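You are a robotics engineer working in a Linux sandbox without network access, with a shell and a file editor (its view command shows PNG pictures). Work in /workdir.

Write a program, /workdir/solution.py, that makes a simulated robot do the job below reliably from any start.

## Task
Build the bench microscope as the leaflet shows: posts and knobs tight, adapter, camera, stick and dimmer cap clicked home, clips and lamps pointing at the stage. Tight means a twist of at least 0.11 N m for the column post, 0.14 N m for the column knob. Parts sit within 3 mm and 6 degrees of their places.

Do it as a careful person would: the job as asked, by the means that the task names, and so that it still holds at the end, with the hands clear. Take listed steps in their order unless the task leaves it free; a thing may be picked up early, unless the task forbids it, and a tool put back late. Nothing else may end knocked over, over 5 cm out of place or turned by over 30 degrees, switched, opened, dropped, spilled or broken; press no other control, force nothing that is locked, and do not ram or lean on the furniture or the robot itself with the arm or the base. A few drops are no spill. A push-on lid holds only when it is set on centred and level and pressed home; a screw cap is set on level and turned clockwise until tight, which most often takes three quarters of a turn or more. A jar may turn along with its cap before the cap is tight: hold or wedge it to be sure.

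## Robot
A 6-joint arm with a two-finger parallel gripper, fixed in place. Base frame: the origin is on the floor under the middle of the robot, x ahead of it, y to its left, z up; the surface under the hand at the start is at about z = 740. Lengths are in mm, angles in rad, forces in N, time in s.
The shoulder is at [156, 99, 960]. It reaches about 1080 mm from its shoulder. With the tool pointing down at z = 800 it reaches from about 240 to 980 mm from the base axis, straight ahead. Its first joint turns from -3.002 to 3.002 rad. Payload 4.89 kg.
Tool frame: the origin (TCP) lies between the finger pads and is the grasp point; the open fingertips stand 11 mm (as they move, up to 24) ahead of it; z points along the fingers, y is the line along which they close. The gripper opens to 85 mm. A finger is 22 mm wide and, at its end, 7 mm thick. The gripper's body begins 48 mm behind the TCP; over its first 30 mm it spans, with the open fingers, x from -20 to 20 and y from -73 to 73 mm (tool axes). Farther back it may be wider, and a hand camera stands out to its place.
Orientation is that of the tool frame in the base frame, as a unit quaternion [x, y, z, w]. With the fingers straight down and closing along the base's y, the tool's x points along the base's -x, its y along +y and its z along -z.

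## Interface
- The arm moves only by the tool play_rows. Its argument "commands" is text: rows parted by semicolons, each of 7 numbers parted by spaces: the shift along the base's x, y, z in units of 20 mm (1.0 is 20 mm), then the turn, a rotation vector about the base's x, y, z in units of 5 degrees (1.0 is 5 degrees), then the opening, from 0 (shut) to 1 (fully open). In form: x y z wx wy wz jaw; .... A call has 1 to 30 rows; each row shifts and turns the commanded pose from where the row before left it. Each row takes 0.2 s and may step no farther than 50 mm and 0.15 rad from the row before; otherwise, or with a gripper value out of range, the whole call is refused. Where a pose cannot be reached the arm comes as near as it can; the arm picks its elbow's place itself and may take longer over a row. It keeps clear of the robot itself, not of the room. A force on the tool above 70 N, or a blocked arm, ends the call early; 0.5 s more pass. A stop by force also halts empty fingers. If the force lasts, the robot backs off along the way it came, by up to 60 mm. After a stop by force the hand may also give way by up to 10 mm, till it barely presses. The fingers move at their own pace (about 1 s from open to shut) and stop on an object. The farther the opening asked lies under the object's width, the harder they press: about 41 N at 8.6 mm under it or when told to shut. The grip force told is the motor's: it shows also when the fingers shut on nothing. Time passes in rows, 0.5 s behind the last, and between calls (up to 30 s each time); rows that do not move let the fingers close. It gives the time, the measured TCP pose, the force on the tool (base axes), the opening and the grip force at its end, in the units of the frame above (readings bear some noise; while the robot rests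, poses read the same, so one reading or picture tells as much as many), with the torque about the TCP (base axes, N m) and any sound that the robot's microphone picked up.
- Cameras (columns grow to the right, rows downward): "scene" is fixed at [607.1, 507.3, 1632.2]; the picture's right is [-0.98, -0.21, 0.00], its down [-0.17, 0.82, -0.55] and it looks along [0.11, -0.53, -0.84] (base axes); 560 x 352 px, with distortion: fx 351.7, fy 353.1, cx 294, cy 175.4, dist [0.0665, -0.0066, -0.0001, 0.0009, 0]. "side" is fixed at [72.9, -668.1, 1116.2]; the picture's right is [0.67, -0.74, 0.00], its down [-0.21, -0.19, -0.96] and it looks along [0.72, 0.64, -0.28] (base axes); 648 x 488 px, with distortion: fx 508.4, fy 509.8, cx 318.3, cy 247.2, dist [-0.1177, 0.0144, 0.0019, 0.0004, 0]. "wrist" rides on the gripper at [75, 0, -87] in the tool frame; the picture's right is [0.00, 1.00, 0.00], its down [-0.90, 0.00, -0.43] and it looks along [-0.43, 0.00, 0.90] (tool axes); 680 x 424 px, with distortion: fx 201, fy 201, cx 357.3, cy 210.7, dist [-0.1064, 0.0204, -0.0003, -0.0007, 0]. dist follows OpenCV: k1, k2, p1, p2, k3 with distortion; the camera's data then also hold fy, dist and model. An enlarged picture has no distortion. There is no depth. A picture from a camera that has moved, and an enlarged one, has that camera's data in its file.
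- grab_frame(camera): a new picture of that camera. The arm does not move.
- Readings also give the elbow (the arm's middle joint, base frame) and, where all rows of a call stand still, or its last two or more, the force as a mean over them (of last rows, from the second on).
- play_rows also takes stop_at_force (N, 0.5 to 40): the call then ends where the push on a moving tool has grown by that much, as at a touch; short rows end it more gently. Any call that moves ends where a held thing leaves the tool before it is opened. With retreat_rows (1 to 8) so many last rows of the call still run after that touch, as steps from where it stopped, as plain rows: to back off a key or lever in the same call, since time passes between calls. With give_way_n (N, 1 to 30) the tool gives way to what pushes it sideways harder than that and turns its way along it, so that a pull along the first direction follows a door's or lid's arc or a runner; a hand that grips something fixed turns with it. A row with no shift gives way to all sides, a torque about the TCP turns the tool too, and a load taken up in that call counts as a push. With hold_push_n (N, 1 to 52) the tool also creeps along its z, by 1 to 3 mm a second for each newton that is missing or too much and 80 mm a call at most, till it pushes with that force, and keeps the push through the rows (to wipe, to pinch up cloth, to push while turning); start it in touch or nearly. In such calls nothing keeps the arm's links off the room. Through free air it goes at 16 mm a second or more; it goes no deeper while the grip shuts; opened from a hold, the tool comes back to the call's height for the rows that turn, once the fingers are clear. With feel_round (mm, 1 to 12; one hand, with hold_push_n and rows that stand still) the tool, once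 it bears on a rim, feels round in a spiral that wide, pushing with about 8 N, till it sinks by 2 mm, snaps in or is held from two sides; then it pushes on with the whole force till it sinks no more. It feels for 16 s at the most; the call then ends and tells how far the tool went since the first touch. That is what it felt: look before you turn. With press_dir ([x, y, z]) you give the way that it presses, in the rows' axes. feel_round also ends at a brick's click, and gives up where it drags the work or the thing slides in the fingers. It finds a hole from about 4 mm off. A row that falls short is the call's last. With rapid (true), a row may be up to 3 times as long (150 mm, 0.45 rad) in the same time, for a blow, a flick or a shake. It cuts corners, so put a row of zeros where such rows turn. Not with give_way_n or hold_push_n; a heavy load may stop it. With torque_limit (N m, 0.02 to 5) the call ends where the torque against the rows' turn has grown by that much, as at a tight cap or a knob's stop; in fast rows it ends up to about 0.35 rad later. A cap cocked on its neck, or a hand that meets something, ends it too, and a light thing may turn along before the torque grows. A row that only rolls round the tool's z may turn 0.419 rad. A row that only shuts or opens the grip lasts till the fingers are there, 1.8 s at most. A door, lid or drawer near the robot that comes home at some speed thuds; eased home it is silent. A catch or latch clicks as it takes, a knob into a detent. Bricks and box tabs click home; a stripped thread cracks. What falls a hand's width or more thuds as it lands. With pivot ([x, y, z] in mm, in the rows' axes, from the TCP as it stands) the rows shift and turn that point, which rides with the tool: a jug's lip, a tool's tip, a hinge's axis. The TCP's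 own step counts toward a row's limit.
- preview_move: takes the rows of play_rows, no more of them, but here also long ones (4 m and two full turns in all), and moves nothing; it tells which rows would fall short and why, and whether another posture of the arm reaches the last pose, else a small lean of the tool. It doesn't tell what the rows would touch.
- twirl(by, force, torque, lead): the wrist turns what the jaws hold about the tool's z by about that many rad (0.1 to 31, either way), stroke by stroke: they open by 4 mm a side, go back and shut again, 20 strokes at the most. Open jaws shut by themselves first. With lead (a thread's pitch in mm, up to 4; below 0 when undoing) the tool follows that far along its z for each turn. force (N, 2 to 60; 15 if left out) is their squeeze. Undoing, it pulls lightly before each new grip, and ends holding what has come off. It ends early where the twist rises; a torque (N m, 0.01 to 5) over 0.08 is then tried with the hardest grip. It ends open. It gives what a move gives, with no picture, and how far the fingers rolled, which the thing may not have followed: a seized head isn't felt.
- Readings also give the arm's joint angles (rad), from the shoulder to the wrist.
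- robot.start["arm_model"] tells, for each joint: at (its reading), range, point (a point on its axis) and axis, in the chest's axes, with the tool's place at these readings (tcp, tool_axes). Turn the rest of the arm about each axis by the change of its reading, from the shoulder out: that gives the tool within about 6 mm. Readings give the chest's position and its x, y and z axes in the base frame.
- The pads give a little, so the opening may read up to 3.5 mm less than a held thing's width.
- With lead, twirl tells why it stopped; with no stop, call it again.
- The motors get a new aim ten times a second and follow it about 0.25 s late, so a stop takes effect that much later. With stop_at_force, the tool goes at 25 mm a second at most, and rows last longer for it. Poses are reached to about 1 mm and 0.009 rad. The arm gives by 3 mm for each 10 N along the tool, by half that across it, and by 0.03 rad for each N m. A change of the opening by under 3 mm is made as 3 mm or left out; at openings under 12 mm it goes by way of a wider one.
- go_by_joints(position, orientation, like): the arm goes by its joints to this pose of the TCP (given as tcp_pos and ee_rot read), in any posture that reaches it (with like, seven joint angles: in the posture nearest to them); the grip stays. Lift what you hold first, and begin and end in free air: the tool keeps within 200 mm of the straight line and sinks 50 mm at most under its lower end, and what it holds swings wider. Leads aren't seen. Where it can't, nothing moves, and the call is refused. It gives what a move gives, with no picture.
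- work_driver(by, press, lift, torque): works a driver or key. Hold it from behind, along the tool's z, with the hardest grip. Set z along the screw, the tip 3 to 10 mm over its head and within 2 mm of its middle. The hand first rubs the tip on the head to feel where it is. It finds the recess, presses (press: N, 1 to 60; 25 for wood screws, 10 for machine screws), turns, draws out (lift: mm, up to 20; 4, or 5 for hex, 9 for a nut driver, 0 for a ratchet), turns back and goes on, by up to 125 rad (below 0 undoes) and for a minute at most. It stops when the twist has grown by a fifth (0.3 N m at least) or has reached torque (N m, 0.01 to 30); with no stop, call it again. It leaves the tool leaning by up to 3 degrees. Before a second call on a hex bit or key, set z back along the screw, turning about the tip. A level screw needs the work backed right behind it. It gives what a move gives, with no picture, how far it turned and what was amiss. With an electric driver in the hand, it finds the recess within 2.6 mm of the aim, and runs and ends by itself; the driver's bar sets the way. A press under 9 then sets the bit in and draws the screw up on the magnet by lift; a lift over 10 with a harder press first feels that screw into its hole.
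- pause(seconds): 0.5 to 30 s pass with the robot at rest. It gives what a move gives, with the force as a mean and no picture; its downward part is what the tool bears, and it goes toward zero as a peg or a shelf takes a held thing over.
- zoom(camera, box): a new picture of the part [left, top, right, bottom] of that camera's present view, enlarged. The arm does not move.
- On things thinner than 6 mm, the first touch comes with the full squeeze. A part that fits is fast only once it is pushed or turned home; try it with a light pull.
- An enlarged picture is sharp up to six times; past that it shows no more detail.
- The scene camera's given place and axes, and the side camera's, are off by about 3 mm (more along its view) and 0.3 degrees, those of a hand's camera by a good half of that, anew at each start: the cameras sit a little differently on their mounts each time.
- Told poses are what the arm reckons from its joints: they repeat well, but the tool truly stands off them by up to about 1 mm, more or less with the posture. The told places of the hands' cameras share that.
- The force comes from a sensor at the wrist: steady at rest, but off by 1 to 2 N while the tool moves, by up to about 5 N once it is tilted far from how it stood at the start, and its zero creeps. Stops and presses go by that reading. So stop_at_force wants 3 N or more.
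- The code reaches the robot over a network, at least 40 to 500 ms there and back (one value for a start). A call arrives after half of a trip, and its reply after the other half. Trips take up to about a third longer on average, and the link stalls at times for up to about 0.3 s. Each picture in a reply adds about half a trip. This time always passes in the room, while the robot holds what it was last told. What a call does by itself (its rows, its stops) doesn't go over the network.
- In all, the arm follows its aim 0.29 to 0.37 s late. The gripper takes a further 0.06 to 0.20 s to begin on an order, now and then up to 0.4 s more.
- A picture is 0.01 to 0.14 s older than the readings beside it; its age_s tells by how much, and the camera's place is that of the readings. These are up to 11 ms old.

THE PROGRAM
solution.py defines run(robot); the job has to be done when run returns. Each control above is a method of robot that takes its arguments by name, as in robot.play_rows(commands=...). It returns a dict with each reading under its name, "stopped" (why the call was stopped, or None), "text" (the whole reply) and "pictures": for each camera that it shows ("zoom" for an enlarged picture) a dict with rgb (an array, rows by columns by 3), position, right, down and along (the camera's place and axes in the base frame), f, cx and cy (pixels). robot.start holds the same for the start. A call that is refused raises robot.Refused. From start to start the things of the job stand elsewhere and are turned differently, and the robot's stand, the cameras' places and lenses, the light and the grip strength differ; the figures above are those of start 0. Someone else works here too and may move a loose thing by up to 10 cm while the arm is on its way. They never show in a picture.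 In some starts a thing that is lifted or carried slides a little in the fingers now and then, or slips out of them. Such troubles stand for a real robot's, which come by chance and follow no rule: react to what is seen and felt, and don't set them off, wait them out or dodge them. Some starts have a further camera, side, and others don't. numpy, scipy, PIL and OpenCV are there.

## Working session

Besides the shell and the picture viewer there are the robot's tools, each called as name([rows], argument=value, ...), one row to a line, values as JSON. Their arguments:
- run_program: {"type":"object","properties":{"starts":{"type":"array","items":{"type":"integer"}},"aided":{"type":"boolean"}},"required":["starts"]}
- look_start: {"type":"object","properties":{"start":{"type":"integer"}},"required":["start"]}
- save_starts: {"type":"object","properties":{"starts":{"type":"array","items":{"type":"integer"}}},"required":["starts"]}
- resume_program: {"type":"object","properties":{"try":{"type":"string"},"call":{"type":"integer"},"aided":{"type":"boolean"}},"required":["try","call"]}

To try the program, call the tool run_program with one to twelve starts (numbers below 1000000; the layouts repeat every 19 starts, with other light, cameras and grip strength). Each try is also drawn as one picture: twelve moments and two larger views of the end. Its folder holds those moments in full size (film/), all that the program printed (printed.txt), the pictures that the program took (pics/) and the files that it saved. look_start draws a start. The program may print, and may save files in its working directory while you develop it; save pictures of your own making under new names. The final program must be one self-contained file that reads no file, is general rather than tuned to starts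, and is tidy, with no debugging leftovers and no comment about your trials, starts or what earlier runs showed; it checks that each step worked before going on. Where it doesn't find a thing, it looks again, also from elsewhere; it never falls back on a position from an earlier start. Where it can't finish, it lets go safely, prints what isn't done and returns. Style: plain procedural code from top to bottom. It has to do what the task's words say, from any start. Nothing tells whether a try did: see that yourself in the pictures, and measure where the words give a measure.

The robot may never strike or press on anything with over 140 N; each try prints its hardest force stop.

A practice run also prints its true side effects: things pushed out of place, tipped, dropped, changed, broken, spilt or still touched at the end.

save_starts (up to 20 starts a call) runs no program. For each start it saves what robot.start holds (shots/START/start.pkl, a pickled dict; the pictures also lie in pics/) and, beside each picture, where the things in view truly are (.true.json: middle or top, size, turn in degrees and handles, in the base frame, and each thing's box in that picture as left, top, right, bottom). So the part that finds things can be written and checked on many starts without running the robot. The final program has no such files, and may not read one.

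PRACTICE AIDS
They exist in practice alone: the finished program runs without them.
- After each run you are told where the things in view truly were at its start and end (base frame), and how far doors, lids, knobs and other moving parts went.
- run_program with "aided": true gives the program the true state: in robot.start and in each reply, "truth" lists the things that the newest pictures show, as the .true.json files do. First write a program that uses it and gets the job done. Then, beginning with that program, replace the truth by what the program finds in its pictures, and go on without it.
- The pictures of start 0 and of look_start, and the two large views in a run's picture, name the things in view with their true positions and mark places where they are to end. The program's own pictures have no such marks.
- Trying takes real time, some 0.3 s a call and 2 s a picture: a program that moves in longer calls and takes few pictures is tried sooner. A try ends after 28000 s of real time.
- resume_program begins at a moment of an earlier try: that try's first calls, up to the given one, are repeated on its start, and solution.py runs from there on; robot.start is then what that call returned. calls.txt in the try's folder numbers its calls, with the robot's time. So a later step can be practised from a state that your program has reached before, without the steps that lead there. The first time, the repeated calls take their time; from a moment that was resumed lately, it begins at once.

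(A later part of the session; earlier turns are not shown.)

run_program(starts=[30,31,32,33,34,35,36,37])

```text
start 30: the program ran to its end; ended at 1937 s after 1018 calls; force stops 0; side effects: none; picture: runs/018_start30/film.png
truly, at the start (base frame, mm): stage plate middle [550.0, 143.0, 760.0], turned -88.0 degrees; stage clip middle [539.0, 343.0, 747.0], turned 28.0 degrees; spacer tube middle [482.0, 268.0, 785.0], turned 78.0 degrees; stage clip middle [537.0, 212.0, 753.0], turned 168.0 degrees; spacer tube middle [824.0, 80.0, 777.0], turned 31.0 degrees; lens arm middle [708.0, 158.0, 765.0], turned -90.0 degrees; ring light middle [655.0, -170.0, 764.0], turned -90.0 degrees; zoom lens middle [655.0, -254.0, 790.0], turned -90.0 degrees; small monitor middle [747.0, -182.0, 787.0], turned -90.0 degrees; side lamp middle [782.0, -239.0, 784.0], turned 89.0 degrees; side lamp middle [717.0, -355.0, 784.0], turned 75.0 degrees; column post middle [755.0, 300.0, 800.0], turned 180.0 degrees; column post middle [755.0, 256.0, 800.0], turned 180.0 degrees; column knob middle [626.0, 316.0, 760.0], turned -120.0 degrees; column knob middle [597.0, 248.0, 760.0], turned 20.0 degrees; mount adapter middle [594.0, -323.0, 759.0], turned -131.0 degrees
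truly, at the end (base frame, mm): stage plate middle [602.0, -22.0, 770.0], turned -90.0 degrees; stage clip middle [602.0, -60.0, 771.0], turned 90.0 degrees; spacer tube middle [688.0, 7.0, 803.0], turned 63.0 degrees; stage clip middle [602.0, 14.0, 771.0], turned -90.0 degrees; spacer tube middle [688.0, -53.0, 803.0], turned 31.0 degrees; lens arm middle [640.0, -8.0, 856.0], turned -90.0 degrees; ring light middle [602.0, -25.0, 854.0], turned -29.0 degrees; zoom lens middle [603.0, -26.0, 869.0], turned -73.0 degrees; small monitor middle [663.0, 35.0, 899.0], turned -89.0 degrees; side lamp middle [649.0, -94.0, 790.0], turned 123.0 degrees; side lamp middle [650.0, 49.0, 790.0], turned -123.0 degrees; column post middle [688.0, -53.0, 819.0], turned 128.0 degrees; column post middle [689.0, 7.0, 819.0], turned 154.0 degrees; column knob middle [689.0, 7.0, 872.0], turned -133.0 degrees; column knob middle [688.0, -53.0, 872.0], turned -18.0 degrees; mount adapter middle [602.0, -26.0, 914.0], turned -95.0 degrees
stage clip: the stage clip slipped out of the fingers; trying again
ring light: something is in the way of the fingers at the ring light; trying again
The microscope is built.

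start 31: the program ran to its end; ended at 2168 s after 1019 calls; force stops 0; side effects: none; picture: runs/018_start31/film.png
truly, at the start (base frame, mm): stage plate middle [600.0, 43.0, 760.0], turned -88.0 degrees; stage clip middle [590.0, 188.0, 767.0], turned 0.0 degrees; spacer tube middle [528.0, 239.0, 777.0], turned -77.0 degrees; stage clip middle [570.0, 108.0, 753.0], turned 143.0 degrees; spacer tube middle [875.0, 113.0, 777.0], turned -144.0 degrees; lens arm middle [758.0, 58.0, 765.0], turned -90.0 degrees; ring light middle [820.0, -162.0, 764.0], turned -138.0 degrees; zoom lens middle [705.0, -305.0, 790.0], turned 41.0 degrees; small monitor middle [797.0, -282.0, 787.0], turned -90.0 degrees; side lamp middle [849.0, -371.0, 776.0], turned -107.0 degrees; side lamp middle [761.0, -430.0, 784.0], turned -160.0 degrees; column post middle [805.0, 200.0, 800.0], turned -180.0 degrees; column post middle [805.0, 156.0, 800.0], turned -180.0 degrees; column knob middle [687.0, 213.0, 760.0], turned 46.0 degrees; column knob middle [642.0, 146.0, 760.0], turned -69.0 degrees; mount adapter middle [650.0, -423.0, 759.0], turned -17.0 degrees
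truly, at the end (base frame, mm): stage plate middle [652.0, -123.0, 770.0], turned -90.0 degrees; stage clip middle [652.0, -160.0, 771.0], turned 90.0 degrees; spacer tube middle [739.0, -93.0, 803.0], turned -135.0 degrees; stage clip middle [616.0, -337.0, 753.0], turned 45.0 degrees; spacer tube middle [739.0, -153.0, 803.0], turned 126.0 degrees; lens arm middle [689.0, -108.0, 856.0], turned -90.0 degrees; ring light middle [652.0, -124.0, 854.0], turned 57.0 degrees; zoom lens middle [652.0, -124.0, 868.0], turned 41.0 degrees; small monitor middle [712.0, -64.0, 898.0], turned -90.0 degrees; side lamp middle [699.0, -195.0, 790.0], turned 122.0 degrees; side lamp middle [699.0, -51.0, 790.0], turned -124.0 degrees; column post middle [738.0, -153.0, 819.0], turned 109.0 degrees; column post middle [739.0, -93.0, 819.0], turned 156.0 degrees; column knob middle [738.0, -153.0, 872.0], turned 51.0 degrees; column knob middle [739.0, -93.0, 872.0], turned -93.0 degrees; mount adapter middle [651.0, -124.0, 913.0], turned -1.0 degrees
stage clip: the stage clip has slid too far in the fingers; trying again
stage clip: the stage clip has slid too far in the fingers; trying again
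stage clip: the stage clip slipped out of the fingers; trying again
stage clip: the stage clip has slid too far in the fingers; trying again
camera: the arm fell short; trying again
Not done: stage clip

start 32: the program ran to its end; ended at 2060 s after 933 calls; force stops 0; side effects: none; picture: runs/018_start32/film.png
truly, at the start (base frame, mm): stage plate middle [500.0, 93.0, 760.0], turned -88.0 degrees; stage clip middle [509.0, 283.0, 755.0], turned -62.0 degrees; spacer tube middle [733.0, -11.0, 785.0], turned -133.0 degrees; stage clip middle [401.0, 251.0, 748.0], turned 122.0 degrees; spacer tube middle [768.0, 119.0, 777.0], turned -166.0 degrees; lens arm middle [658.0, 108.0, 765.0], turned -90.0 degrees; ring light middle [412.0, -317.0, 760.0], turned -132.0 degrees; zoom lens middle [708.0, -113.0, 790.0], turned -157.0 degrees; small monitor middle [697.0, -232.0, 787.0], turned -90.0 degrees; side lamp middle [648.0, -305.0, 784.0], turned 154.0 degrees; side lamp middle [738.0, -368.0, 784.0], turned -1.0 degrees; column post middle [705.0, 250.0, 800.0], turned 180.0 degrees; column post middle [705.0, 206.0, 800.0], turned 180.0 degrees; column knob middle [543.0, 328.0, 752.0], turned 160.0 degrees; column knob middle [513.0, 198.0, 760.0], turned 65.0 degrees; mount adapter middle [525.0, -383.0, 759.0], turned 73.0 degrees
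truly, at the end (base frame, mm): stage plate middle [552.0, -72.0, 770.0], turned -90.0 degrees; stage clip middle [553.0, -109.0, 771.0], turned 91.0 degrees; spacer tube middle [639.0, -42.0, 803.0], turned -118.0 degrees; stage clip middle [554.0, -34.0, 771.0], turned -89.0 degrees; spacer tube middle [639.0, -102.0, 803.0], turned -166.0 degrees; lens arm middle [590.0, -58.0, 856.0], turned -90.0 degrees; ring light middle [553.0, -72.0, 854.0], turned -148.0 degrees; zoom lens middle [554.0, -72.0, 868.0], turned -172.0 degrees; small monitor middle [613.0, -13.0, 899.0], turned -89.0 degrees; side lamp middle [599.0, -144.0, 790.0], turned 123.0 degrees; side lamp middle [600.0, 0.0, 790.0], turned -122.0 degrees; column post middle [639.0, -102.0, 819.0], turned 110.0 degrees; column post middle [639.0, -42.0, 819.0], turned 170.0 degrees; column knob middle [639.0, -42.0, 872.0], turned 70.0 degrees; column knob middle [639.0, -102.0, 872.0], turned 27.0 degrees; mount adapter middle [552.0, -72.0, 913.0], turned 88.0 degrees
column knob: something is in the way of the fingers at the column knob; trying again
The microscope is built.

start 33: the program ran to its end; ended at 1974 s after 1001 calls; force stops 0; side effects: none; picture: runs/018_start33/film.png
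truly, at the start (base frame, mm): stage plate middle [700.0, 93.0, 760.0], turned -88.0 degrees; stage clip middle [629.0, 220.0, 752.0], turned 153.0 degrees; spacer tube middle [843.0, 248.0, 785.0], turned -90.0 degrees; stage clip middle [713.0, 203.0, 753.0], turned -86.0 degrees; spacer tube middle [971.0, 196.0, 777.0], turned 17.0 degrees; lens arm middle [840.0, 93.0, 765.0], turned 89.0 degrees; ring light middle [805.0, -220.0, 764.0], turned -90.0 degrees; zoom lens middle [742.0, -292.0, 790.0], turned 127.0 degrees; small monitor middle [897.0, -232.0, 787.0], turned -90.0 degrees; side lamp middle [811.0, -300.0, 784.0], turned 21.0 degrees; side lamp middle [848.0, -363.0, 784.0], turned 108.0 degrees; column post middle [905.0, 250.0, 800.0], turned 180.0 degrees; column post middle [905.0, 206.0, 800.0], turned 180.0 degrees; column knob middle [770.0, 246.0, 760.0], turned 180.0 degrees; column knob middle [770.0, 186.0, 760.0], turned 180.0 degrees; mount adapter middle [730.0, -396.0, 759.0], turned 53.0 degrees
truly, at the end (base frame, mm): stage plate middle [752.0, -73.0, 770.0], turned -90.0 degrees; stage clip middle [753.0, -110.0, 771.0], turned 91.0 degrees; spacer tube middle [839.0, -42.0, 803.0], turned 165.0 degrees; stage clip middle [752.0, -36.0, 771.0], turned -89.0 degrees; spacer tube middle [839.0, -103.0, 803.0], turned 15.0 degrees; lens arm middle [789.0, -59.0, 856.0], turned -90.0 degrees; ring light middle [752.0, -74.0, 854.0], turned -30.0 degrees; zoom lens middle [752.0, -74.0, 868.0], turned 143.0 degrees; small monitor middle [812.0, -15.0, 899.0], turned 90.0 degrees; side lamp middle [809.0, -104.0, 776.0], turned 54.0 degrees; side lamp middle [798.0, -145.0, 790.0], turned 124.0 degrees; column post middle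 [838.0, -102.0, 819.0], turned 129.0 degrees; column post middle [838.0, -42.0, 819.0], turned 171.0 degrees; column knob middle [838.0, -102.0, 872.0], turned 99.0 degrees; column knob middle [838.0, -42.0, 872.0], turned -175.0 degrees; mount adapter middle [751.0, -74.0, 913.0], turned 88.0 degrees
stage clip: the stage clip slipped out of the fingers; trying again
side lamp: there is no room to take the side lamp; trying again
side lamp: there is no room to take the side lamp; trying again
side lamp: there is no room to take the side lamp; trying again
side lamp: there is no room to take the side lamp; trying again
camera: the arm fell short; trying again
Not done: side lamp

start 34: the program ran to its end; ended at 2458 s after 1227 calls; force stops 1, the hardest at 70 N; side effects: none; picture: runs/018_start34/film.png
truly, at the start (base frame, mm): stage plate middle [650.0, 193.0, 760.0], turned -88.0 degrees; stage clip middle [580.0, 329.0, 753.0], turned 101.0 degrees; spacer tube middle [681.0, 437.0, 753.0], turned 172.0 degrees; stage clip middle [587.0, 176.0, 753.0], turned -103.0 degrees; spacer tube middle [815.0, 344.0, 785.0], turned -158.0 degrees; lens arm middle [808.0, 208.0, 765.0], turned -90.0 degrees; ring light middle [923.0, -226.0, 756.0], turned 4.0 degrees; zoom lens middle [951.0, -28.0, 761.0], turned -89.0 degrees; small monitor middle [847.0, -132.0, 787.0], turned -90.0 degrees; side lamp middle [750.0, -179.0, 784.0], turned -92.0 degrees; side lamp middle [777.0, -260.0, 784.0], turned 83.0 degrees; column post middle [855.0, 350.0, 800.0], turned 180.0 degrees; column post middle [855.0, 306.0, 800.0], turned 180.0 degrees; column knob middle [720.0, 346.0, 760.0], turned 180.0 degrees; column knob middle [662.0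, 272.0, 760.0], turned 178.0 degrees; mount adapter middle [725.0, -276.0, 759.0], turned 9.0 degrees
truly, at the end (base frame, mm): stage plate middle [701.0, 28.0, 770.0], turned -90.0 degrees; stage clip middle [702.0, -9.0, 771.0], turned 89.0 degrees; spacer tube middle [788.0, 58.0, 803.0], turned 135.0 degrees; stage clip middle [701.0, 65.0, 771.0], turned -90.0 degrees; spacer tube middle [787.0, -2.0, 803.0], turned 142.0 degrees; lens arm middle [738.0, 43.0, 856.0], turned -90.0 degrees; ring light middle [704.0, 27.0, 869.0], turned 20.0 degrees; zoom lens middle [951.0, -28.0, 761.0], turned -89.0 degrees; small monitor middle [847.0, -132.0, 787.0], turned -90.0 degrees; side lamp middle [748.0, -44.0, 790.0], turned 123.0 degrees; side lamp middle [748.0, 99.0, 790.0], turned -123.0 degrees; column post middle [788.0, -2.0, 819.0], turned 130.0 degrees; column post middle [788.0, 58.0, 819.0], turned -174.0 degrees; column knob middle [788.0, -2.0, 872.0], turned 156.0 degrees; column knob middle [788.0, 58.0, 872.0], turned 143.0 degrees; mount adapter middle [725.0, -276.0, 759.0], turned 9.0 degrees
stage clip: the stage clip slipped out of the fingers; trying again
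stage clip: the stage clip has slid too far in the fingers; trying again
stage clip: the stage clip slipped out of the fingers; trying again
spacer tube: the spacer tube slipped out of the fingers; trying again
column knob: the fingers did not close on the column knob; trying again
Not done: ring light, zoom lens, adapter, camera, monitor, stick

start 35: the program ran to its end; ended at 1607 s after 819 calls; force stops 0; side effects: none; picture: runs/018_start35/film.png
truly, at the start (base frame, mm): stage plate middle [550.0, 93.0, 760.0], turned -88.0 degrees; stage clip middle [503.0, 265.0, 751.0], turned -93.0 degrees; spacer tube middle [833.0, -56.0, 753.0], turned -81.0 degrees; stage clip middle [482.0, 210.0, 759.0], turned -32.0 degrees; spacer tube middle [809.0, 162.0, 777.0], turned -4.0 degrees; lens arm middle [708.0, 108.0, 765.0], turned -90.0 degrees; ring light middle [690.0, -224.0, 764.0], turned -174.0 degrees; zoom lens middle [700.0, -308.0, 790.0], turned -112.0 degrees; small monitor middle [747.0, -232.0, 787.0], turned -90.0 degrees; side lamp middle [830.0, -355.0, 776.0], turned -58.0 degrees; side lamp middle [748.0, -382.0, 786.0], turned 180.0 degrees; column post middle [755.0, 250.0, 800.0], turned 180.0 degrees; column post middle [755.0, 206.0, 800.0], turned 180.0 degrees; column knob middle [688.0, 209.0, 760.0], turned 119.0 degrees; column knob middle [620.0, 186.0, 760.0], turned 180.0 degrees; mount adapter middle [695.0, -372.0, 759.0], turned -176.0 degrees
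truly, at the end (base frame, mm): stage plate middle [602.0, -72.0, 770.0], turned -90.0 degrees; stage clip middle [603.0, -109.0, 771.0], turned 90.0 degrees; spacer tube middle [689.0, -42.0, 803.0], turned -103.0 degrees; stage clip middle [602.0, -35.0, 771.0], turned -90.0 degrees; spacer tube middle [689.0, -101.0, 803.0], turned -18.0 degrees; lens arm middle [640.0, -57.0, 856.0], turned -90.0 degrees; ring light middle [602.0, -72.0, 854.0], turned -159.0 degrees; zoom lens middle [603.0, -72.0, 868.0], turned -113.0 degrees; small monitor middle [663.0, -13.0, 899.0], turned -90.0 degrees; side lamp middle [650.0, 1.0, 790.0], turned -123.0 degrees; side lamp middle [649.0, -143.0, 790.0], turned 123.0 degrees; column post middle [689.0, -102.0, 819.0], turned 130.0 degrees; column post middle [689.0, -42.0, 819.0], turned 172.0 degrees; column knob middle [689.0, -42.0, 872.0], turned 108.0 degrees; column knob middle [689.0, -102.0, 872.0], turned 173.0 degrees; mount adapter middle [602.0, -72.0, 913.0], turned -161.0 degrees
The microscope is built.

start 36: the program ran to its end; ended at 2884 s after 1479 calls; force stops 0; side effects: none; picture: runs/018_start36/film.png
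truly, at the start (base frame, mm): stage plate middle [500.0, 43.0, 760.0], turned -88.0 degrees; stage clip middle [490.0, 188.0, 767.0], turned 0.0 degrees; spacer tube middle [755.0, 13.0, 777.0], turned 168.0 degrees; stage clip middle [507.0, 145.0, 753.0], turned -88.0 degrees; spacer tube middle [471.0, 283.0, 753.0], turned -2.0 degrees; lens arm middle [658.0, 58.0, 765.0], turned -90.0 degrees; ring light middle [758.0, -139.0, 760.0], turned 140.0 degrees; zoom lens middle [581.0, -288.0, 790.0], turned -29.0 degrees; small monitor middle [697.0, -282.0, 787.0], turned -90.0 degrees; side lamp middle [749.0, -397.0, 776.0], turned 18.0 degrees; side lamp middle [637.0, -448.0, 784.0], turned 131.0 degrees; column post middle [705.0, 200.0, 800.0], turned -180.0 degrees; column post middle [705.0, 156.0, 800.0], turned -180.0 degrees; column knob middle [659.0, 270.0, 752.0], turned 147.0 degrees; column knob middle [557.0, 162.0, 760.0], turned -26.0 degrees; mount adapter middle [579.0, -417.0, 759.0], turned -86.0 degrees
truly, at the end (base frame, mm): stage plate middle [552.0, -123.0, 770.0], turned -90.0 degrees; stage clip middle [552.0, -160.0, 771.0], turned 90.0 degrees; spacer tube middle [638.0, -153.0, 803.0], turned 91.0 degrees; stage clip middle [518.0, -47.0, 771.0], turned 109.0 degrees; spacer tube middle [638.0, -93.0, 803.0], turned -89.0 degrees; lens arm middle [589.0, -109.0, 856.0], turned -89.0 degrees; ring light middle [552.0, -125.0, 854.0], turned 125.0 degrees; zoom lens middle [552.0, -125.0, 868.0], turned -13.0 degrees; small monitor middle [612.0, -64.0, 898.0], turned -89.0 degrees; side lamp middle [599.0, -194.0, 790.0], turned 124.0 degrees; side lamp middle [692.0, 172.0, 757.0], turned 98.0 degrees; column post middle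 [639.0, -153.0, 819.0], turned 114.0 degrees; column post middle [639.0, -93.0, 819.0], turned 156.0 degrees; column knob middle [639.0, -93.0, 872.0], turned 79.0 degrees; column knob middle [639.0, -153.0, 872.0], turned -49.0 degrees; mount adapter middle [551.0, -125.0, 913.0], turned -72.0 degrees
stage clip: the stage clip has slid too far in the fingers; trying again
stage clip: the fingers did not close on the stage clip; trying again
stage clip: the fingers did not close on the stage clip; trying again
stage clip: the stage clip slipped out of the fingers; trying again
side lamp: the side lamp slipped out of the fingers; trying again
side lamp: something is in the way of the fingers at the side lamp; trying again
side lamp: something is in the way of the fingers at the side lamp; trying again
side lamp: something is in the way of the fingers at the side lamp; trying again
monitor: the monitor slipped out of the fingers; trying again
Not done: stage clip, side lamp

start 37: the program ran to its end; ended at 2844 s after 1374 calls; force stops 0; side effects: care bottle tipped; care bottle was pushed out of place; picture: runs/018_start37/film.png
truly, at the start (base frame, mm): stage plate middle [600.0, 43.0, 760.0], turned -88.0 degrees; stage clip middle [575.0, 232.0, 751.0], turned -65.0 degrees; spacer tube middle [873.0, 111.0, 777.0], turned -21.0 degrees; stage clip middle [534.0, 171.0, 753.0], turned 163.0 degrees; spacer tube middle [820.0, -44.0, 785.0], turned 168.0 degrees; lens arm middle [758.0, 58.0, 765.0], turned -90.0 degrees; ring light middle [516.0, -184.0, 761.0], turned -159.0 degrees; zoom lens middle [730.0, -379.0, 790.0], turned -40.0 degrees; small monitor middle [797.0, -282.0, 787.0], turned -90.0 degrees; side lamp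 middle [840.0, -369.0, 784.0], turned 40.0 degrees; side lamp middle [753.0, -448.0, 784.0], turned 152.0 degrees; column post middle [805.0, 200.0, 800.0], turned -180.0 degrees; column post middle [805.0, 156.0, 800.0], turned -180.0 degrees; column knob middle [643.0, 204.0, 760.0], turned 98.0 degrees; column knob middle [721.0, 168.0, 760.0], turned 144.0 degrees; mount adapter middle [656.0, -431.0, 759.0], turned -144.0 degrees
truly, at the end (base frame, mm): stage plate middle [651.0, -121.0, 770.0], turned -90.0 degrees; stage clip middle [652.0, -159.0, 771.0], turned 91.0 degrees; spacer tube middle [738.0, -150.0, 803.0], turned -47.0 degrees; stage clip middle [651.0, -84.0, 771.0], turned -91.0 degrees; spacer tube middle [738.0, -90.0, 803.0], turned 104.0 degrees; lens arm middle [688.0, -107.0, 856.0], turned -89.0 degrees; ring light middle [652.0, -123.0, 855.0], turned -175.0 degrees; zoom lens middle [730.0, -379.0, 790.0], turned -40.0 degrees; small monitor middle [797.0, -282.0, 787.0], turned -90.0 degrees; side lamp middle [699.0, -193.0, 790.0], turned 122.0 degrees; side lamp middle [698.0, -49.0, 790.0], turned -122.0 degrees; column post middle [738.0, -151.0, 819.0], turned 109.0 degrees; column post middle [738.0, -91.0, 819.0], turned 156.0 degrees; column knob middle [738.0, -151.0, 872.0], turned -20.0 degrees; column knob middle [738.0, -91.0, 872.0], turned 136.0 degrees; mount adapter middle [656.0, -431.0, 759.0], turned -144.0 degrees
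stage plate: the stage plate slipped out of the fingers; trying again
stage clip: the stage clip slipped out of the fingers; trying again
stage clip: the stage clip has slid too far in the fingers; trying again
ring light: the ring light has slid too far in the fingers; trying again
Not done: ring light, zoom lens, adapter, camera, monitor, stick
```

```bash
cd /workdir/dev; cat lg.sh; for s in 30 31 33; do echo "=== $s"; tail -1 ../runs/018_start$s/log.txt; awk '/== STEP 2 /,/== STEP 4 /' ../runs/018_start$s/log.txt | grep -v "TOUCH\|sighted" | cut -c1-170 | head -48; done
```

```text
#!/bin/bash
# lg.sh RUN 'step regex' [max lines]
awk -v pat="$2" '/== STEP/{on=($0 ~ pat)} on||pat==""' /workdir/runs/$1/log.txt | sed -E "s/play_rows \{'stop_at_force': 4.5\}/T/; s/play_rows \{'hold_push_n': ([0-9]+), 'feel_round': [0-9]+\}/FEEL\1/; s/play_rows \{'hold_push_n': ([0-9]+)\}/PUSH\1/; s/stopped in row [0-9]+: //; s/TOUCH; the comm[a-z ]*//; s/it sank and bears again[a-z ,]*/sank/; s/ +/ /g; s/ \[\]$//; s/^ ?[0-9]+ c/c/" | cut -c1-${4:-170} | head -${3:-60}
=== 30
1937 c1018 p289 END cpu 138
 229 c131 p48 == STEP 2 stage clip cpu 45 real 334 mem 267
 239 c137 p51 inspect True 0.69 (-85.6 345.4 -13.6 t101 y28) moved 0.6 
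 239 c137 p51 plan 0.2s None
 239 c137 p51 plan 0.8s cost 11.4 w13 lean 330 open 23/23 tilt 60/30 at [ 0.  17.2 41.7] to (-18.0 -52.0 -10.0 t0 y90)
 239 c137 p51 plan 0.1s None
 239 c137 p51 plan 0.7s cost 11.5 w13 lean 322 open 23/23 tilt 53/38 at [ 0.  19.  40.6] to (-18.0 -52.0 -10.0 t0 y90)
 239 c137 p51 plan 0.1s None
 239 c137 p51 plan 0.7s cost 11.6 w13 lean 330 open 23/23 tilt 60/30 at [ -0.  -17.2  41.7] to (-18.0 -52.0 -10.0 t0 y90)
 239 c137 p51 plan 0.2s cost 6.2 w0 lean 90 open 11/11 tilt 13/4 at [ 19.1 -24.3  18.8] to (124.6 63.0 -11.5 t90 y-144)
 259 c146 p52 picked w 0.8 last look q0.71 s1.00 [-0.1  0.2 -0. ] err [-0.1  0.   0.1]
 263 c149 p53 grip ok w 0.8 0.73 0.75 0.63 0.76 0.53 [ 0.3 -0.1  0.3] [-0.  -0.5 -0. ]
 277 c155 p54 grip ok w 0.8 0.65 0.72 0.51 0.64 0.37 [-0.4  0.1 -0.1] [0.  0.2 0.1]
 296 c166 p57 inspect True 0.70 (125.5 60.7 -10.7 t90 y-145) moved 2.2 
 296 c166 p57 plan 0.2s cost 9.1 w13 lean 330 open 23/23 tilt 60/30 at [ -0.  -15.6  44.1] to (-18.0 -52.0 -10.0 t0 y90)
 313 c174 p58 picked w 12.7 last look q0.71 s1.00 [ 0.5 -0.8 -0. ] err [-0.4  0.  -0.5]
 314 c175 p58     play_rows {} [150.3  23.8  20.6] F [-2.6, -1.5, -1.2] w 0.0 stopped in row 4: the held thing left the tool; the commande []
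 314 c175 p58 PRINT stage clip: the stage clip slipped out of the fingers; trying again
 382 c226 p83 STOCK cpu 12 cap:0.82 plate:0.88 clip:0.57 clip:0.59 arm:0.71 camera:0.60 monitor:0.66 light:0.67 lens:0.72 tube:0.82 tube:0.79 adapter:0.74 knob:0.80 knob:
 402 c232 p86 inspect True 0.68 (127.8 58.5 -11.1 t89 y-146) moved 0.8 
 402 c232 p86 plan 0.2s cost 9.3 w13 lean 330 open 23/23 tilt 60/30 at [ -0.  -15.6  44.1] to (-18.0 -52.0 -10.0 t0 y90)
 419 c241 p87 picked w 12.7 last look q0.73 s1.00 [ 0.2 -0.6  0. ] err [-0.4  0.  -0.7]
 422 c244 p88 grip ok w 12.7 0.65 0.52 0.51 0.50 0.50 [0.1 0.  0.1] [-0.1  0.1  0.2]
 434 c248 p89 grip ok w 12.7 0.68 0.63 0.43 0.45 0.44 [-0.3  0.2 -0.1] [-0.1  0.3  0.1]
 440 c253 p90     play_rows {'hold_push_n': 9} [ -1.4 -51.3  40.1] F [0.1, -0.2, 0.6] w 12.7  []
 441 c254 p90     play_rows {'hold_push_n': 18} [ -0.8 -51.6  33.7] F [-1.0, 0.2, 16.6] w 12.7  []
 442 c255 p90 sink True off [1.1 0.  0.9] F [ 1.7 -0.9  3.4]
 456 c263 p92 inspect True 0.74 (-18.0 -52.1 -9.5 t0 y90) moved 0.6 misfit 0.1 0.5 0.0 -0.2
 456 c263 p92 == STEP 3 stage clip cpu 62 real 548 mem 290
 466 c269 p95 inspect True 0.68 (-72.0 216.2 -11.2 t90 y168) moved 0.5 
 466 c269 p95 plan 0.2s None
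 466 c269 p95 plan 0.6s cost 12.0 w13 lean 322 open 23/23 tilt 53/38 at [ -5.2 -19.4  39.8] to (-18.0 52.0 -10.0 t0 y-90)
 466 c269 p95 plan 0.1s None
 466 c269 p95 plan 0.6s cost 12.1 w13 lean 322 open 23/23 tilt 53/38 at [ -5.2 -19.4  39.8] to (-18.0 52.0 -10.0 t0 y-90)
 466 c269 p95 plan 0.1s None
 466 c269 p95 plan 0.7s cost 12.5 w13 lean 322 open 23/23 tilt 53/38 at [ -5.2 -19.4  39.8] to (-18.0 52.0 -10.0 t0 y-90)
 466 c269 p95 plan 0.1s None
 466 c269 p95 plan 0.6s cost 12.3 w13 lean 322 open 23/23 tilt 53/38 at [ -5.2 -19.4  39.8] to (-18.0 52.0 -10.0 t0 y-90)
 466 c269 p95 plan 0.1s None
 466 c269 p95 plan 0.6s cost 12.6 w13 lean 322 open 23/23 tilt 53/38 at [-5.2 19.4 39.8] to (-18.0 52.0 -10.0 t0 y-90)
 466 c269 p95 plan 0.3s cost 5.5 w31 lean 270 open 41/41 tilt 4/4 at [-3.7 20.4 15.5] to (-59.6 -207.1 -11.5 t90 y-16)
 484 c277 p96 picked w 30.8 last look q0.82 s1.00 [ 0.  -0.1 -0. ] err [0.5 0.  0.7]
 488 c280 p97 grip ok w 30.8 0.76 0.65 0.65 0.67 0.65 [-0.2 -0.1 -0.1] [-0.1 -0.1  0. ]
 500 c284 p98 grip ok w 30.8 0.73 0.73 0.50 0.72 0.60 [-0.1  0.2 -0.1] [-0.  -0.1 -0. ]
 521 c295 p101 inspect True 0.66 (-59.2 -207.5 -11.3 t90 y-16) moved 0.8 
 521 c295 p101 plan 0.2s cost 11.3 w13 lean 52 open 23/23 tilt 38/53 at [-5.7 21.3 36.2] to (-18.0 52.0 -10.0 t0 y-90)
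 537 c303 p102 picked w 12.7 last look q0.75 s1.00 [-0.3 -0.   0. ] err [ 0.2  0.  -0.5]
 541 c306 p103 grip ok w 12.7 0.63 0.41 0.44 0.61 0.58 [-0.1  0.  -0. ] [0.  0.1 0. ]
 552 c311 p104 grip ok w 12.7 0.70 0.70 0.61 0.69 0.56 [ 0.4 -0.1  0.3] [-0.  -0.2  0. ]
=== 31
2168 c1019 p271 END cpu 123
 262 c133 p48 == STEP 2 stage clip cpu 45 real 364 mem 264
 272 c139 p51 inspect True 0.76 (-94.6 309.8 -13.4 t0 y0) moved 0.4 
 272 c139 p51 plan 0.6s cost 2.7 w13 lean 0 open 23/23 tilt 0/0 at [ 0.   0.  43.7] to (-18.0 -52.0 -10.0 t0 y90)
 288 c148 p52 picked w 12.7 last look q0.84 s0.95 [ 0.2  0.1 -0.1] err [-0.5  0.   0.2]
 292 c151 p53 grip ok w 12.7 0.77 0.58 0.53 0.58 0.80 [0.1 0.  0.1] [ 0.1 -0.2 -0.2]
 303 c155 p54 grip ok w 12.7 0.74 0.74 0.71 0.56 0.55 [-0.   0.2  0. ] [ 0.  0. -0.]
 312 c161 p55 sink True off [-0.  -0.4  0.3] F [ 0.3  0.2 -0.8]
 324 c168 p57 inspect True 0.75 (-18.0 -52.4 -9.8 t0 y90) moved 0.4 misfit 0.4 0.2 0.0 -0.2
 324 c168 p57 == STEP 3 stage clip cpu 46 real 415 mem 264
 332 c174 p60 inspect True 0.67 (-97.5 208.5 -11.2 t90 y143) moved 0.9 
 332 c174 p60 plan 0.2s None
 332 c174 p60 plan 0.7s cost 11.4 w13 lean 322 open 23/23 tilt 53/38 at [ -0.  -19.   40.6] to (-18.0 52.0 -10.0 t0 y-90)
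 332 c174 p60 plan 0.1s None
 332 c174 p60 plan 0.7s cost 11.2 w13 lean 322 open 23/23 tilt 53/38 at [ -0.  -19.   40.6] to (-18.0 52.0 -10.0 t0 y-90)
 332 c174 p60 plan 0.1s None
 332 c174 p60 plan 0.7s cost 11.3 w13 lean 322 open 23/23 tilt 53/38 at [ -0.  -19.   40.6] to (-18.0 52.0 -10.0 t0 y-90)
 332 c174 p60 plan 0.1s None
 332 c174 p60 plan 0.7s cost 11.7 w13 lean 322 open 23/23 tilt 53/38 at [ 0.  19.  40.6] to (-18.0 52.0 -10.0 t0 y-90)
 332 c174 p60 plan 0.3s cost 7.5 w10 lean 277 open 20/20 tilt 8/8 at [ 0.  21.8  7.1] to (-75.2 -212.9 -11.5 t90 y44)
 353 c182 p61 picked w 10.1 last look q0.70 s1.00 [-0.1  0.2  0. ] err [-0.1  0.   0.1]
 357 c185 p62 grip ok w 10.1 0.54 0.42 0.53 0.48 0.57 [0.  0.1 0. ] [-0.  -0.1  0.1]
 368 c189 p63 grip ok w 10.1 0.66 0.50 0.43 0.38 0.49 [-0.1 -0.1 -0.1] [-0.  -0.1  0. ]
 388 c200 p66 inspect True 0.66 (-75.5 -213.6 -11.3 t90 y43) moved 0.9 
 388 c200 p66 plan 0.2s cost 9.9 w13 lean 322 open 23/23 tilt 53/38 at [ 0.  19.  40.6] to (-18.0 52.0 -10.0 t0 y-90)
 405 c208 p67 picked w 12.7 last look q0.71 s1.00 [ 0.3 -0.4 -0. ] err [-0.5  0.   0.4]
 409 c211 p68 grip ok w 12.7 0.53 0.48 0.51 0.48 0.49 [0.1 0.1 0.1] [-0.1  0.2  0.1]
 422 c216 p69 grip SLIP w 12.7 0.31 0.50 0.42 0.50 0.49 [-8.7  0.2 12.7] [-0.  10.5  0. ]
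 426 c219 p70 grip SLIP w 12.7 0.48 0.42 0.46 0.40 0.47 [0.2 0.1 0.1] [-0. -0.  0.]
 426 c219 p70 PRINT stage clip: the stage clip has slid too far in the fingers; trying again
 428 c221 p71 grip SLIP w 12.7 0.47 0.39 0.43 0.47 0.44 [0.1 0.1 0. ] [ 0.  -0.1 -0. ]
 461 c237 p74 inspect True 0.68 (-69.1 -219.6 -12.0 t88 y46) moved 8.9 
 461 c237 p74 plan 0.2s cost 9.7 w13 lean 322 open 23/23 tilt 50/38 at [ 0.  17.9 41.5] to (-18.0 52.0 -10.0 t0 y-90)
 479 c245 p75 picked w 12.7 last look q0.56 s1.00 [ 0.4 -0.3  0. ] err [-0.4  0.   0. ]
 483 c248 p76 grip ok w 12.7 0.54 0.49 0.45 0.51 0.47 [ 0.1 -0.   0.1] [-0.1  0.2  0.1]
 496 c253 p77 grip SLIP w 12.7 0.32 0.48 0.29 0.42 0.38 [-12.2   0.3  17.7] [ 0.1  9.5 -0.1]
 500 c256 p78 grip SLIP w 12.7 0.41 0.45 0.44 0.51 0.46 [0.2 0.1 0.2] [ 0. -0. -0.]
 500 c256 p78 PRINT stage clip: the stage clip has slid too far in the fingers; trying again
 502 c258 p79 grip SLIP w 12.7 0.47 0.45 0.46 0.46 0.48 [-0.1  0.1 -0.1] [-0.  0.  0.]
 535 c274 p82 inspect True 0.69 (-67.6 -221.7 -12.0 t87 y45) moved 11.9 
 535 c274 p82 plan 0.2s cost 9.6 w13 lean 322 open 23/23 tilt 49/38 at [ 0.  17.9 41.5] to (-18.0 52.0 -10.0 t0 y-90)
 553 c282 p83 picked w 12.7 last look q0.70 s1.00 [ 0.4 -0.3  0. ] err [-0.1  0.   0.4]
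 557 c285 p84 grip ok w 12.7 0.43 0.39 0.40 0.41 0.43 [0.1 0.  0.1] [ 0.   0.1 -0. ]
 570 c290 p85 grip ok w 12.7 0.37 0.30 0.35 0.38 0.39 [-0.4 -0.  -0.3] [ 0.   0.2 -0. ]
 578 c295 p86     play_rows {'hold_push_n': 9} [ 1.4 51.7 41.5] F [-0.5, 0.5, 9.4] w 12.7  []
 583 c297 p86     play_rows {'hold_push_n': 9, 'feel_round': 3} [ 2.5 55.2 40.2] F [-0.1, 0.2, -0.4] w 0.0 stopped in row 4: the held thing left the tool; the commande [[
 583 c297 p86 PRINT stage clip: the stage clip slipped out of the fingers; trying again
 663 c348 p111 STOCK cpu 15 cap:0.77 plate:0.92 clip:0.75 clip:0.55 arm:0.69 camera:0.55 monitor:0.62 light:0.69 lens:0.66 tube:0.77 adapter:0.73 knob:0.74 knob:0.68 stic
 689 c354 p114 inspect True 0.68 (-40.9 30.0 10.8 t97 y-160) moved 0.9 
=== 33
1974 c1001 p289 END cpu 176
 230 c131 p48 == STEP 2 stage clip cpu 45 real 335 mem 265
 239 c137 p51 inspect True 0.70 (-134.2 272.2 -11.5 t90 y153) moved 1.1 
 239 c137 p51 plan 0.2s None
 239 c137 p51 plan 0.6s cost 10.8 w13 lean 330 open 23/23 tilt 60/30 at [ 0.  16.7 43.4] to (-18.0 -52.0 -10.0 t0 y90)
 239 c137 p51 plan 0.4s cost 4.4 w0 lean 270 open 11/11 tilt 9/4 at [21.5 24.3 18.8] to (-77.1 -229.2 -11.5 t90 y-96)
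 255 c145 p52 picked w 0.8 last look q0.78 s1.00 [ 0.3 -0.1 -0. ] err [ 0.4  0.  -0. ]
 259 c148 p53 grip ok w 0.8 0.48 0.22 0.23 0.22 0.22 [-0. -0. -0.] [-0.   0.1 -0. ]
 270 c152 p54 grip ok w 0.8 0.31 0.18 0.14 0.13 0.23 [-0.  0. -0.] [0.  0.1 0. ]
 288 c163 p57 inspect True 0.66 (-77.2 -229.9 -10.4 t91 y-96) moved 0.6 
 288 c163 p57 plan 0.2s cost 9.2 w13 lean 330 open 23/23 tilt 61/30 at [ 0.  16.7 43.4] to (-18.0 -52.0 -10.0 t0 y90)
 310 c173 p58 picked w 12.8 last look q0.69 s1.00 [-0.6 -0.7 -0. ] err [ 0.   0.  -0.4]
 314 c176 p59 grip ok w 12.8 0.78 0.55 0.55 0.49 0.48 [-0. -0.  0.] [ 0.1 -0.  -0.2]
 326 c180 p60 grip ok w 12.8 0.65 0.47 0.46 0.71 0.40 [-0.3 -0.1 -0.2] [ 0.1  0.  -0.2]
 332 c185 p61     play_rows {'hold_push_n': 9} [-34.1 -52.2  38.5] F [0.7, -0.7, -0.8] w 12.8  []
 334 c186 p61     play_rows {'hold_push_n': 18} [-34.6 -52.1  32.8] F [-3.6, 1.5, 18.3] w 12.8  []
 335 c187 p61 sink True off [ 0.1 -0.3  0.3] F [-0.2  0.2  7.4]
 344 c194 p63 inspect True 0.74 (-17.2 -52.4 -9.6 t0 y91) moved 1.0 misfit 0.9 0.4 0.0 0.7
 344 c194 p63 == STEP 3 stage clip cpu 47 real 440 mem 265
 353 c200 p66 inspect True 0.65 (-41.7 290.3 -10.9 t90 y-86) moved 0.6 
 353 c200 p66 plan 0.2s None
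 353 c200 p66 plan 0.5s cost 11.0 w13 lean 330 open 23/23 tilt 60/30 at [ -0.  -16.7  43.4] to (-18.0 52.0 -10.0 t0 y-90)
 353 c200 p66 plan 0.1s None
 353 c200 p66 plan 0.6s cost 11.8 w13 lean 330 open 23/23 tilt 60/30 at [ -0.  -16.7  43.4] to (-18.0 52.0 -10.0 t0 y-90)
 353 c200 p66 plan 0.1s None
 353 c200 p66 plan 0.5s cost 12.4 w13 lean 322 open 23/23 tilt 53/38 at [-5.2 19.4 39.8] to (-18.0 52.0 -10.0 t0 y-90)
 353 c200 p66 plan 0.3s cost 6.8 w0 lean 67 open 7/11 tilt 18/18 at [13.7 25.2 18.8] to (-89.2 -221.3 -11.5 t90 y-56)
 372 c209 p67 picked w 0.8 last look q0.80 s1.00 [-0.  -0.4 -0. ] err [ 0.1  0.  -0.4]
 376 c212 p68 grip ok w 0.8 0.74 0.57 0.55 0.57 0.59 [ 0.1 -0.1  0. ] [-0.  -0.1 -0. ]
 379 c213 p68     play_rows {} [-39.6 -89.6 132.5] F [0.0, -0.2, 0.3] w 0.0 stopped in row 10: the held thing left the tool; the command ['thud']
 379 c213 p68 PRINT stage clip: the stage clip slipped out of the fingers; trying again
 443 c264 p93 STOCK cpu 14 cap:0.83 plate:0.89 clip:0.74 clip:0.55 arm:0.71 camera:0.55 monitor:0.61 light:0.62 lens:0.69 tube:0.77 tube:0.75 adapter:0.71 knob:0.69 knob:
 466 c270 p96 inspect True 0.72 (-61.8 93.7 5.9 t87 y-151) moved 0.5 
 466 c270 p96 plan 0.2s cost 9.3 w13 lean 330 open 23/23 tilt 57/30 at [ -0.  -16.7  43.4] to (-18.0 52.0 -10.0 t0 y-90)
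 481 c278 p97 picked w 12.8 last look q0.75 s1.00 [ 0.3 -0.2  0. ] err [-0.5  0.  -0.1]
 485 c281 p98 grip ok w 12.8 0.61 0.45 0.51 0.46 0.46 [0.3 0.1 0.2] [-0.1  0.1  0.1]
 496 c286 p99 grip ok w 12.8 0.65 0.66 0.42 0.63 0.41 [-0.3  0.  -0.1] [-0.1  0.2  0.1]
 504 c292 p100 sink True off [ 0.  -0.3  0.4] F [ 0.  -0.6  2.3]
 512 c299 p102 inspect True 0.75 (-17.9 51.7 -9.5 t0 y-90) moved 0.6 misfit 0.3 0.5 0.0 0.4
 512 c299 p102 == STEP 4 column post cpu 65 real 606 mem 280
```

```bash
cd /workdir/dev; cat pv.py; python pv.py 018_start31 67-69 77 85-86
```

```text
# pv.py RUN p1 p2 ... : montage of the program's pictures (1-based picture counter of the log)
import sys,glob,cv2,mont,numpy as np
d=glob.glob('/workdir/runs/'+sys.argv[1])[0]; F=sorted(glob.glob(d+'/pics/*_zoom.png'),key=lambda f:int(f.split('/')[-1].split('_')[0]))
ks=[k for a in sys.argv[2:] for k in (range(int(a.split('-')[0]),int(a.split('-')[-1])+1))]
ims=[]
for k in ks:
    im=(255*(cv2.imread(F[k-1])/255.)**0.7).astype(np.uint8); cv2.putText(im,str(k),(5,30),0,1,(0,255,255),2); ims.append(im)
n=len(ims); c=2 if n<=4 else 3 if n<=9 else 4
mont.mont(ims,'/tmp/a.png',c,min(1,1400/680/c))
```

View /tmp/a.png

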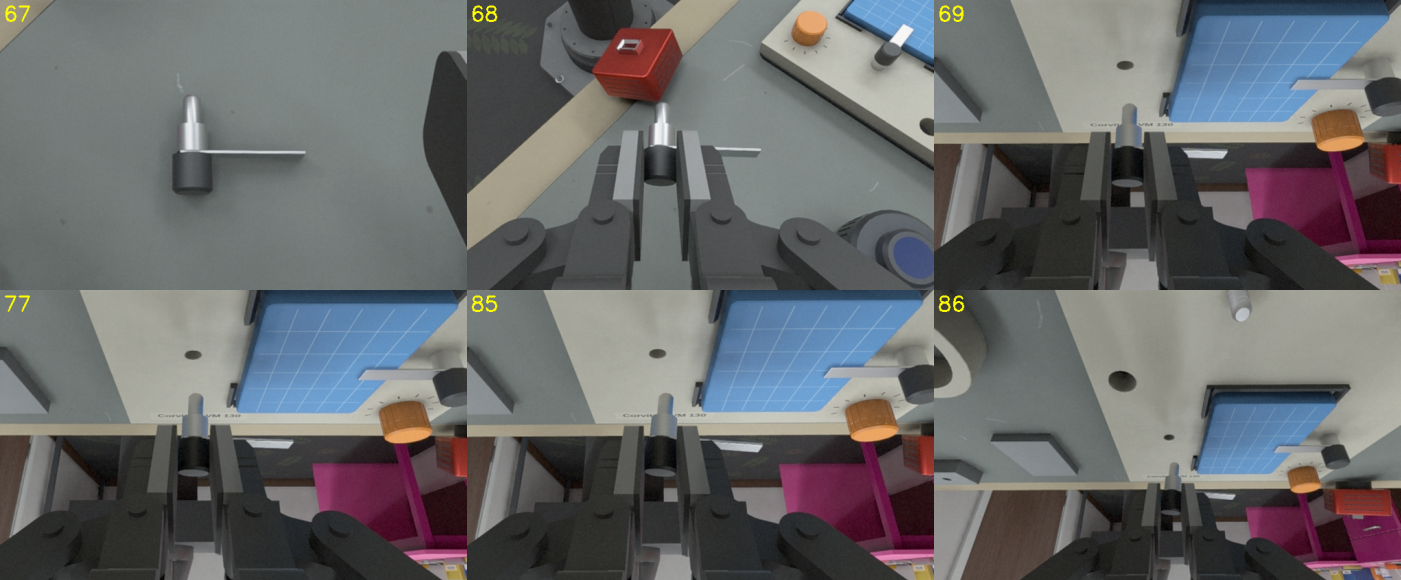

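```bash
cd /workdir/dev; cat > sm.sh <<'E'
#!/bin/bash
# sm.sh RUN 'step regex' [lines] : short log
./lg.sh $1 "$2" 900 ${4:-140} | grep -v "^c[0-9]* p[0-9]* T \|sighted\|plan [0-9.]*s None" | awk '/ plan /{p=$0;next} {if(p)print p; p=""; print}' | sed -E 's/ cpu [0-9]+ real.*//; s/STOCK.*MISSING/STOCK missing/; s/grip (ok|SLIP) w ([0-9.]+) ([0-9.]+) [0-9. ]+\[/grip \1 w\2 q\3 [/; s/ open [0-9\/]+//; s/last look //; s/; trying again//; s/play_rows \{\}//' | head -${3:-60}
E
chmod +x sm.sh; ./sm.sh 018_start33 'STEP 9 ' 26; ./sm.sh 018_start33 'STEP 1[67] ' 50
```

```text
c583 p184 == STEP 9 side lamp
c590 p187 inspect True 0.51 (23.4 -63.4 6.7 t80 y62) moved 3.6 
c590 p187 plan 1.0s cost 14.0 w8 lean 330 tilt 61/30 at [ -4.7 -17.6 51.3] to (30.1 74.0 -11.0 t0 y-123)
c590 p187 PRINT side lamp: there is no room to take the side lamp
c598 p190 inspect True 0.56 (23.7 -63.4 5.6 t79 y54) moved 0.5 
c598 p190 plan 1.0s cost 14.0 w8 lean 330 tilt 61/30 at [ -4.7 -17.6 51.3] to (30.1 74.0 -11.0 t0 y-123)
c598 p190 PRINT side lamp: there is no room to take the side lamp
c606 p193 inspect True 0.56 (23.4 -63.6 5.8 t79 y56) moved 0.4 
c606 p193 plan 1.0s cost 14.0 w8 lean 330 tilt 61/30 at [ -4.7 -17.6 51.3] to (30.1 74.0 -11.0 t0 y-123)
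c606 p193 PRINT side lamp: there is no room to take the side lamp
c615 p196 inspect True 0.56 (23.5 -63.5 5.9 t79 y54) moved 0.2 
c615 p196 plan 1.1s cost 14.0 w8 lean 330 tilt 61/30 at [ -4.7 -17.6 51.3] to (30.1 74.0 -11.0 t0 y-123)
c615 p196 PRINT side lamp: there is no room to take the side lamp
c615 p196 SKIPPED
c878 p258 == STEP 16 camera
c884 p261 inspect True 0.69 (-74.2 -149.7 -18.6 t0 y180) moved 1.7 
c884 p261 plan 0.1s cost 1.4 w50 lean 0 tilt 0/0 at [ 0. 0. 31.1] to (-19.5 -1.8 151.4 t0 y180)
c892 p262 picked w 50.0 q0.82 s1.00 [ 0.3 -0.2 -0.1] err [ 0.4 0. -0.3]
c895 p263 grip ok w50.0 q0.70 [-0.2 -0.1 -0.1] [-0. -0.1 -0. ]
c900 p264 grip ok w50.0 q0.73 [-0.1 -0.1 -0. ] [-0. 0.2 0. ]
c906 p265 PUSH9 [-18.4 -1.9 182.1] F [-0.2, 0.7, 8.4] w 50.0
c908 p265 PUSH20 [-19. -1.7 181.5] F [-2.7, 1.2, 18.1] w 50.0
c910 p265 PUSH28 [-18.8 -2.1 180.5] F [-4.7, 1.2, 24.8] w 50.0 ['snap']
c911 p265 sink True off [ 0.9 -0.6 -1.3] F [-2.6 0.9 16.4]
c913 p265 PRINT camera: the arm fell short
c918 p267 inspect True 0.82 (-19.2 -2.3 150.8 t1 y-180) moved 0.9 misfit 0.6 -0.5 1.0 0.4
c918 p267 == STEP 17 monitor
c922 p269 support True 0.64 (68.2 -1.1 73.6 t0 y0) moved 0.5 
c928 p272 inspect True 0.67 (127.5 -160.3 -18.7 t0 y180) moved 0.9 
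c928 p272 plan 0.0s cost 1.7 w12 lean 0 tilt 0/0 at [ 0. 0. 72.6] to (43.3 57.9 93.6 t0 y0)
c936 p273 picked w 12.0 q0.80 s1.00 [-0.1 -0.4 -0. ] err [ 0.2 0. -0.7]
c939 p274 grip ok w12.0 q0.77 [-0.2 0. -0.1] [ 0. -0.1 0.2]
c945 p275 grip ok w12.0 q0.69 [-0.1 0.1 -0.1] [ 0.1 -0.4 0.1]
c951 p276 sink True off [ 0.5 0.2 -0.2] F [0.2 1. 0. ]
c958 p278 inspect True 0.44 (41.8 57.2 93.2 t0 y0) moved 1.7 misfit 1.7 -0.4 0.0 -0.1
```

```bash
cd /workdir/dev; ./sm.sh 018_start34 'STEP 13 ' 70
```

```text
c1015 p330 == STEP 13 ring light
c1019 p332 support True 0.58 (67.8 -0.3 73.1 t0 y-0) moved 2.8 
c1025 p335 inspect True 0.72 (203.1 -253.4 -26.0 t0 y26) moved 0.6 
c1025 p335 plan 4.7s cost 4.2 w58 lean 0 tilt 0/0 at [ 0. 0. 40.6] to (-18.2 0.0 73.1 t0 y15)
c1033 p336 picked w 58.0 q0.75 s1.00 [ 0. -0.4 -0. ] err [ 0.3 0. -0. ]
c1036 p337 grip ok w58.0 q0.75 [-0.3 -0. -0.1] [-0. 0.1 -0. ]
c1041 p338 grip ok w58.0 q0.75 [-0.2 -0. -0. ] [-0. 0.1 -0. ]
c1046 p339 PUSH9 [-18.1 -0. 130.7] F [1.2, 0.3, 7.2] w 58.0
c1048 p339 PUSH18 [-15. -0.8 126.7] F [8.0, -1.8, 11.5] w 58.0
c1049 p339 sink True off [ 3.2 -0.9 13.4] F [ 8.7 -2.7 8.4]
c1056 p341 inspect False 0.72 (-18.2 0.0 73.1 t1 y15) moved 0.0 misfit 0.0 0.0 0.6 0.0
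c1106 p366 STOCK cpu 11 cap:0.79 plate:0.87 clip:0.71 clip:0.76 post:0.65 post:0.60 tube:0.85 tube:0.81 lamp:0.74 lamp:0.71 arm:0.58 knob:0.
c1112 p369 inspect False 0.27 (247.1 -54.8 -5.5 t66 y-18) moved 0.0 
c1162 p394 STOCK cpu 10 cap:0.79 plate:0.87 clip:0.71 clip:0.76 post:0.65 post:0.60 tube:0.85 tube:0.81 lamp:0.74 lamp:0.71 arm:0.58 knob:0.
c1166 p396 inspect False 0.22 (-17.6 -0.4 73.3 t4 y73) moved 0.0 misfit 0.7 0.2 4.2 0.0
c1216 p421 STOCK cpu 11 cap:0.79 plate:0.87 clip:0.71 clip:0.76 post:0.65 post:0.60 tube:0.85 tube:0.81 lamp:0.74 lamp:0.71 arm:0.58 knob:0.
c1226 p426 inspect False 0.23 (-18.8 -0.2 72.7 t0 y144) moved 0.7 misfit 0.6 -0.3 0.0 0.0
c1227 p426 PRINT Not done: ring light, zoom lens, adapter, camera, monitor, stick
c1227 p426 END cpu 200
```

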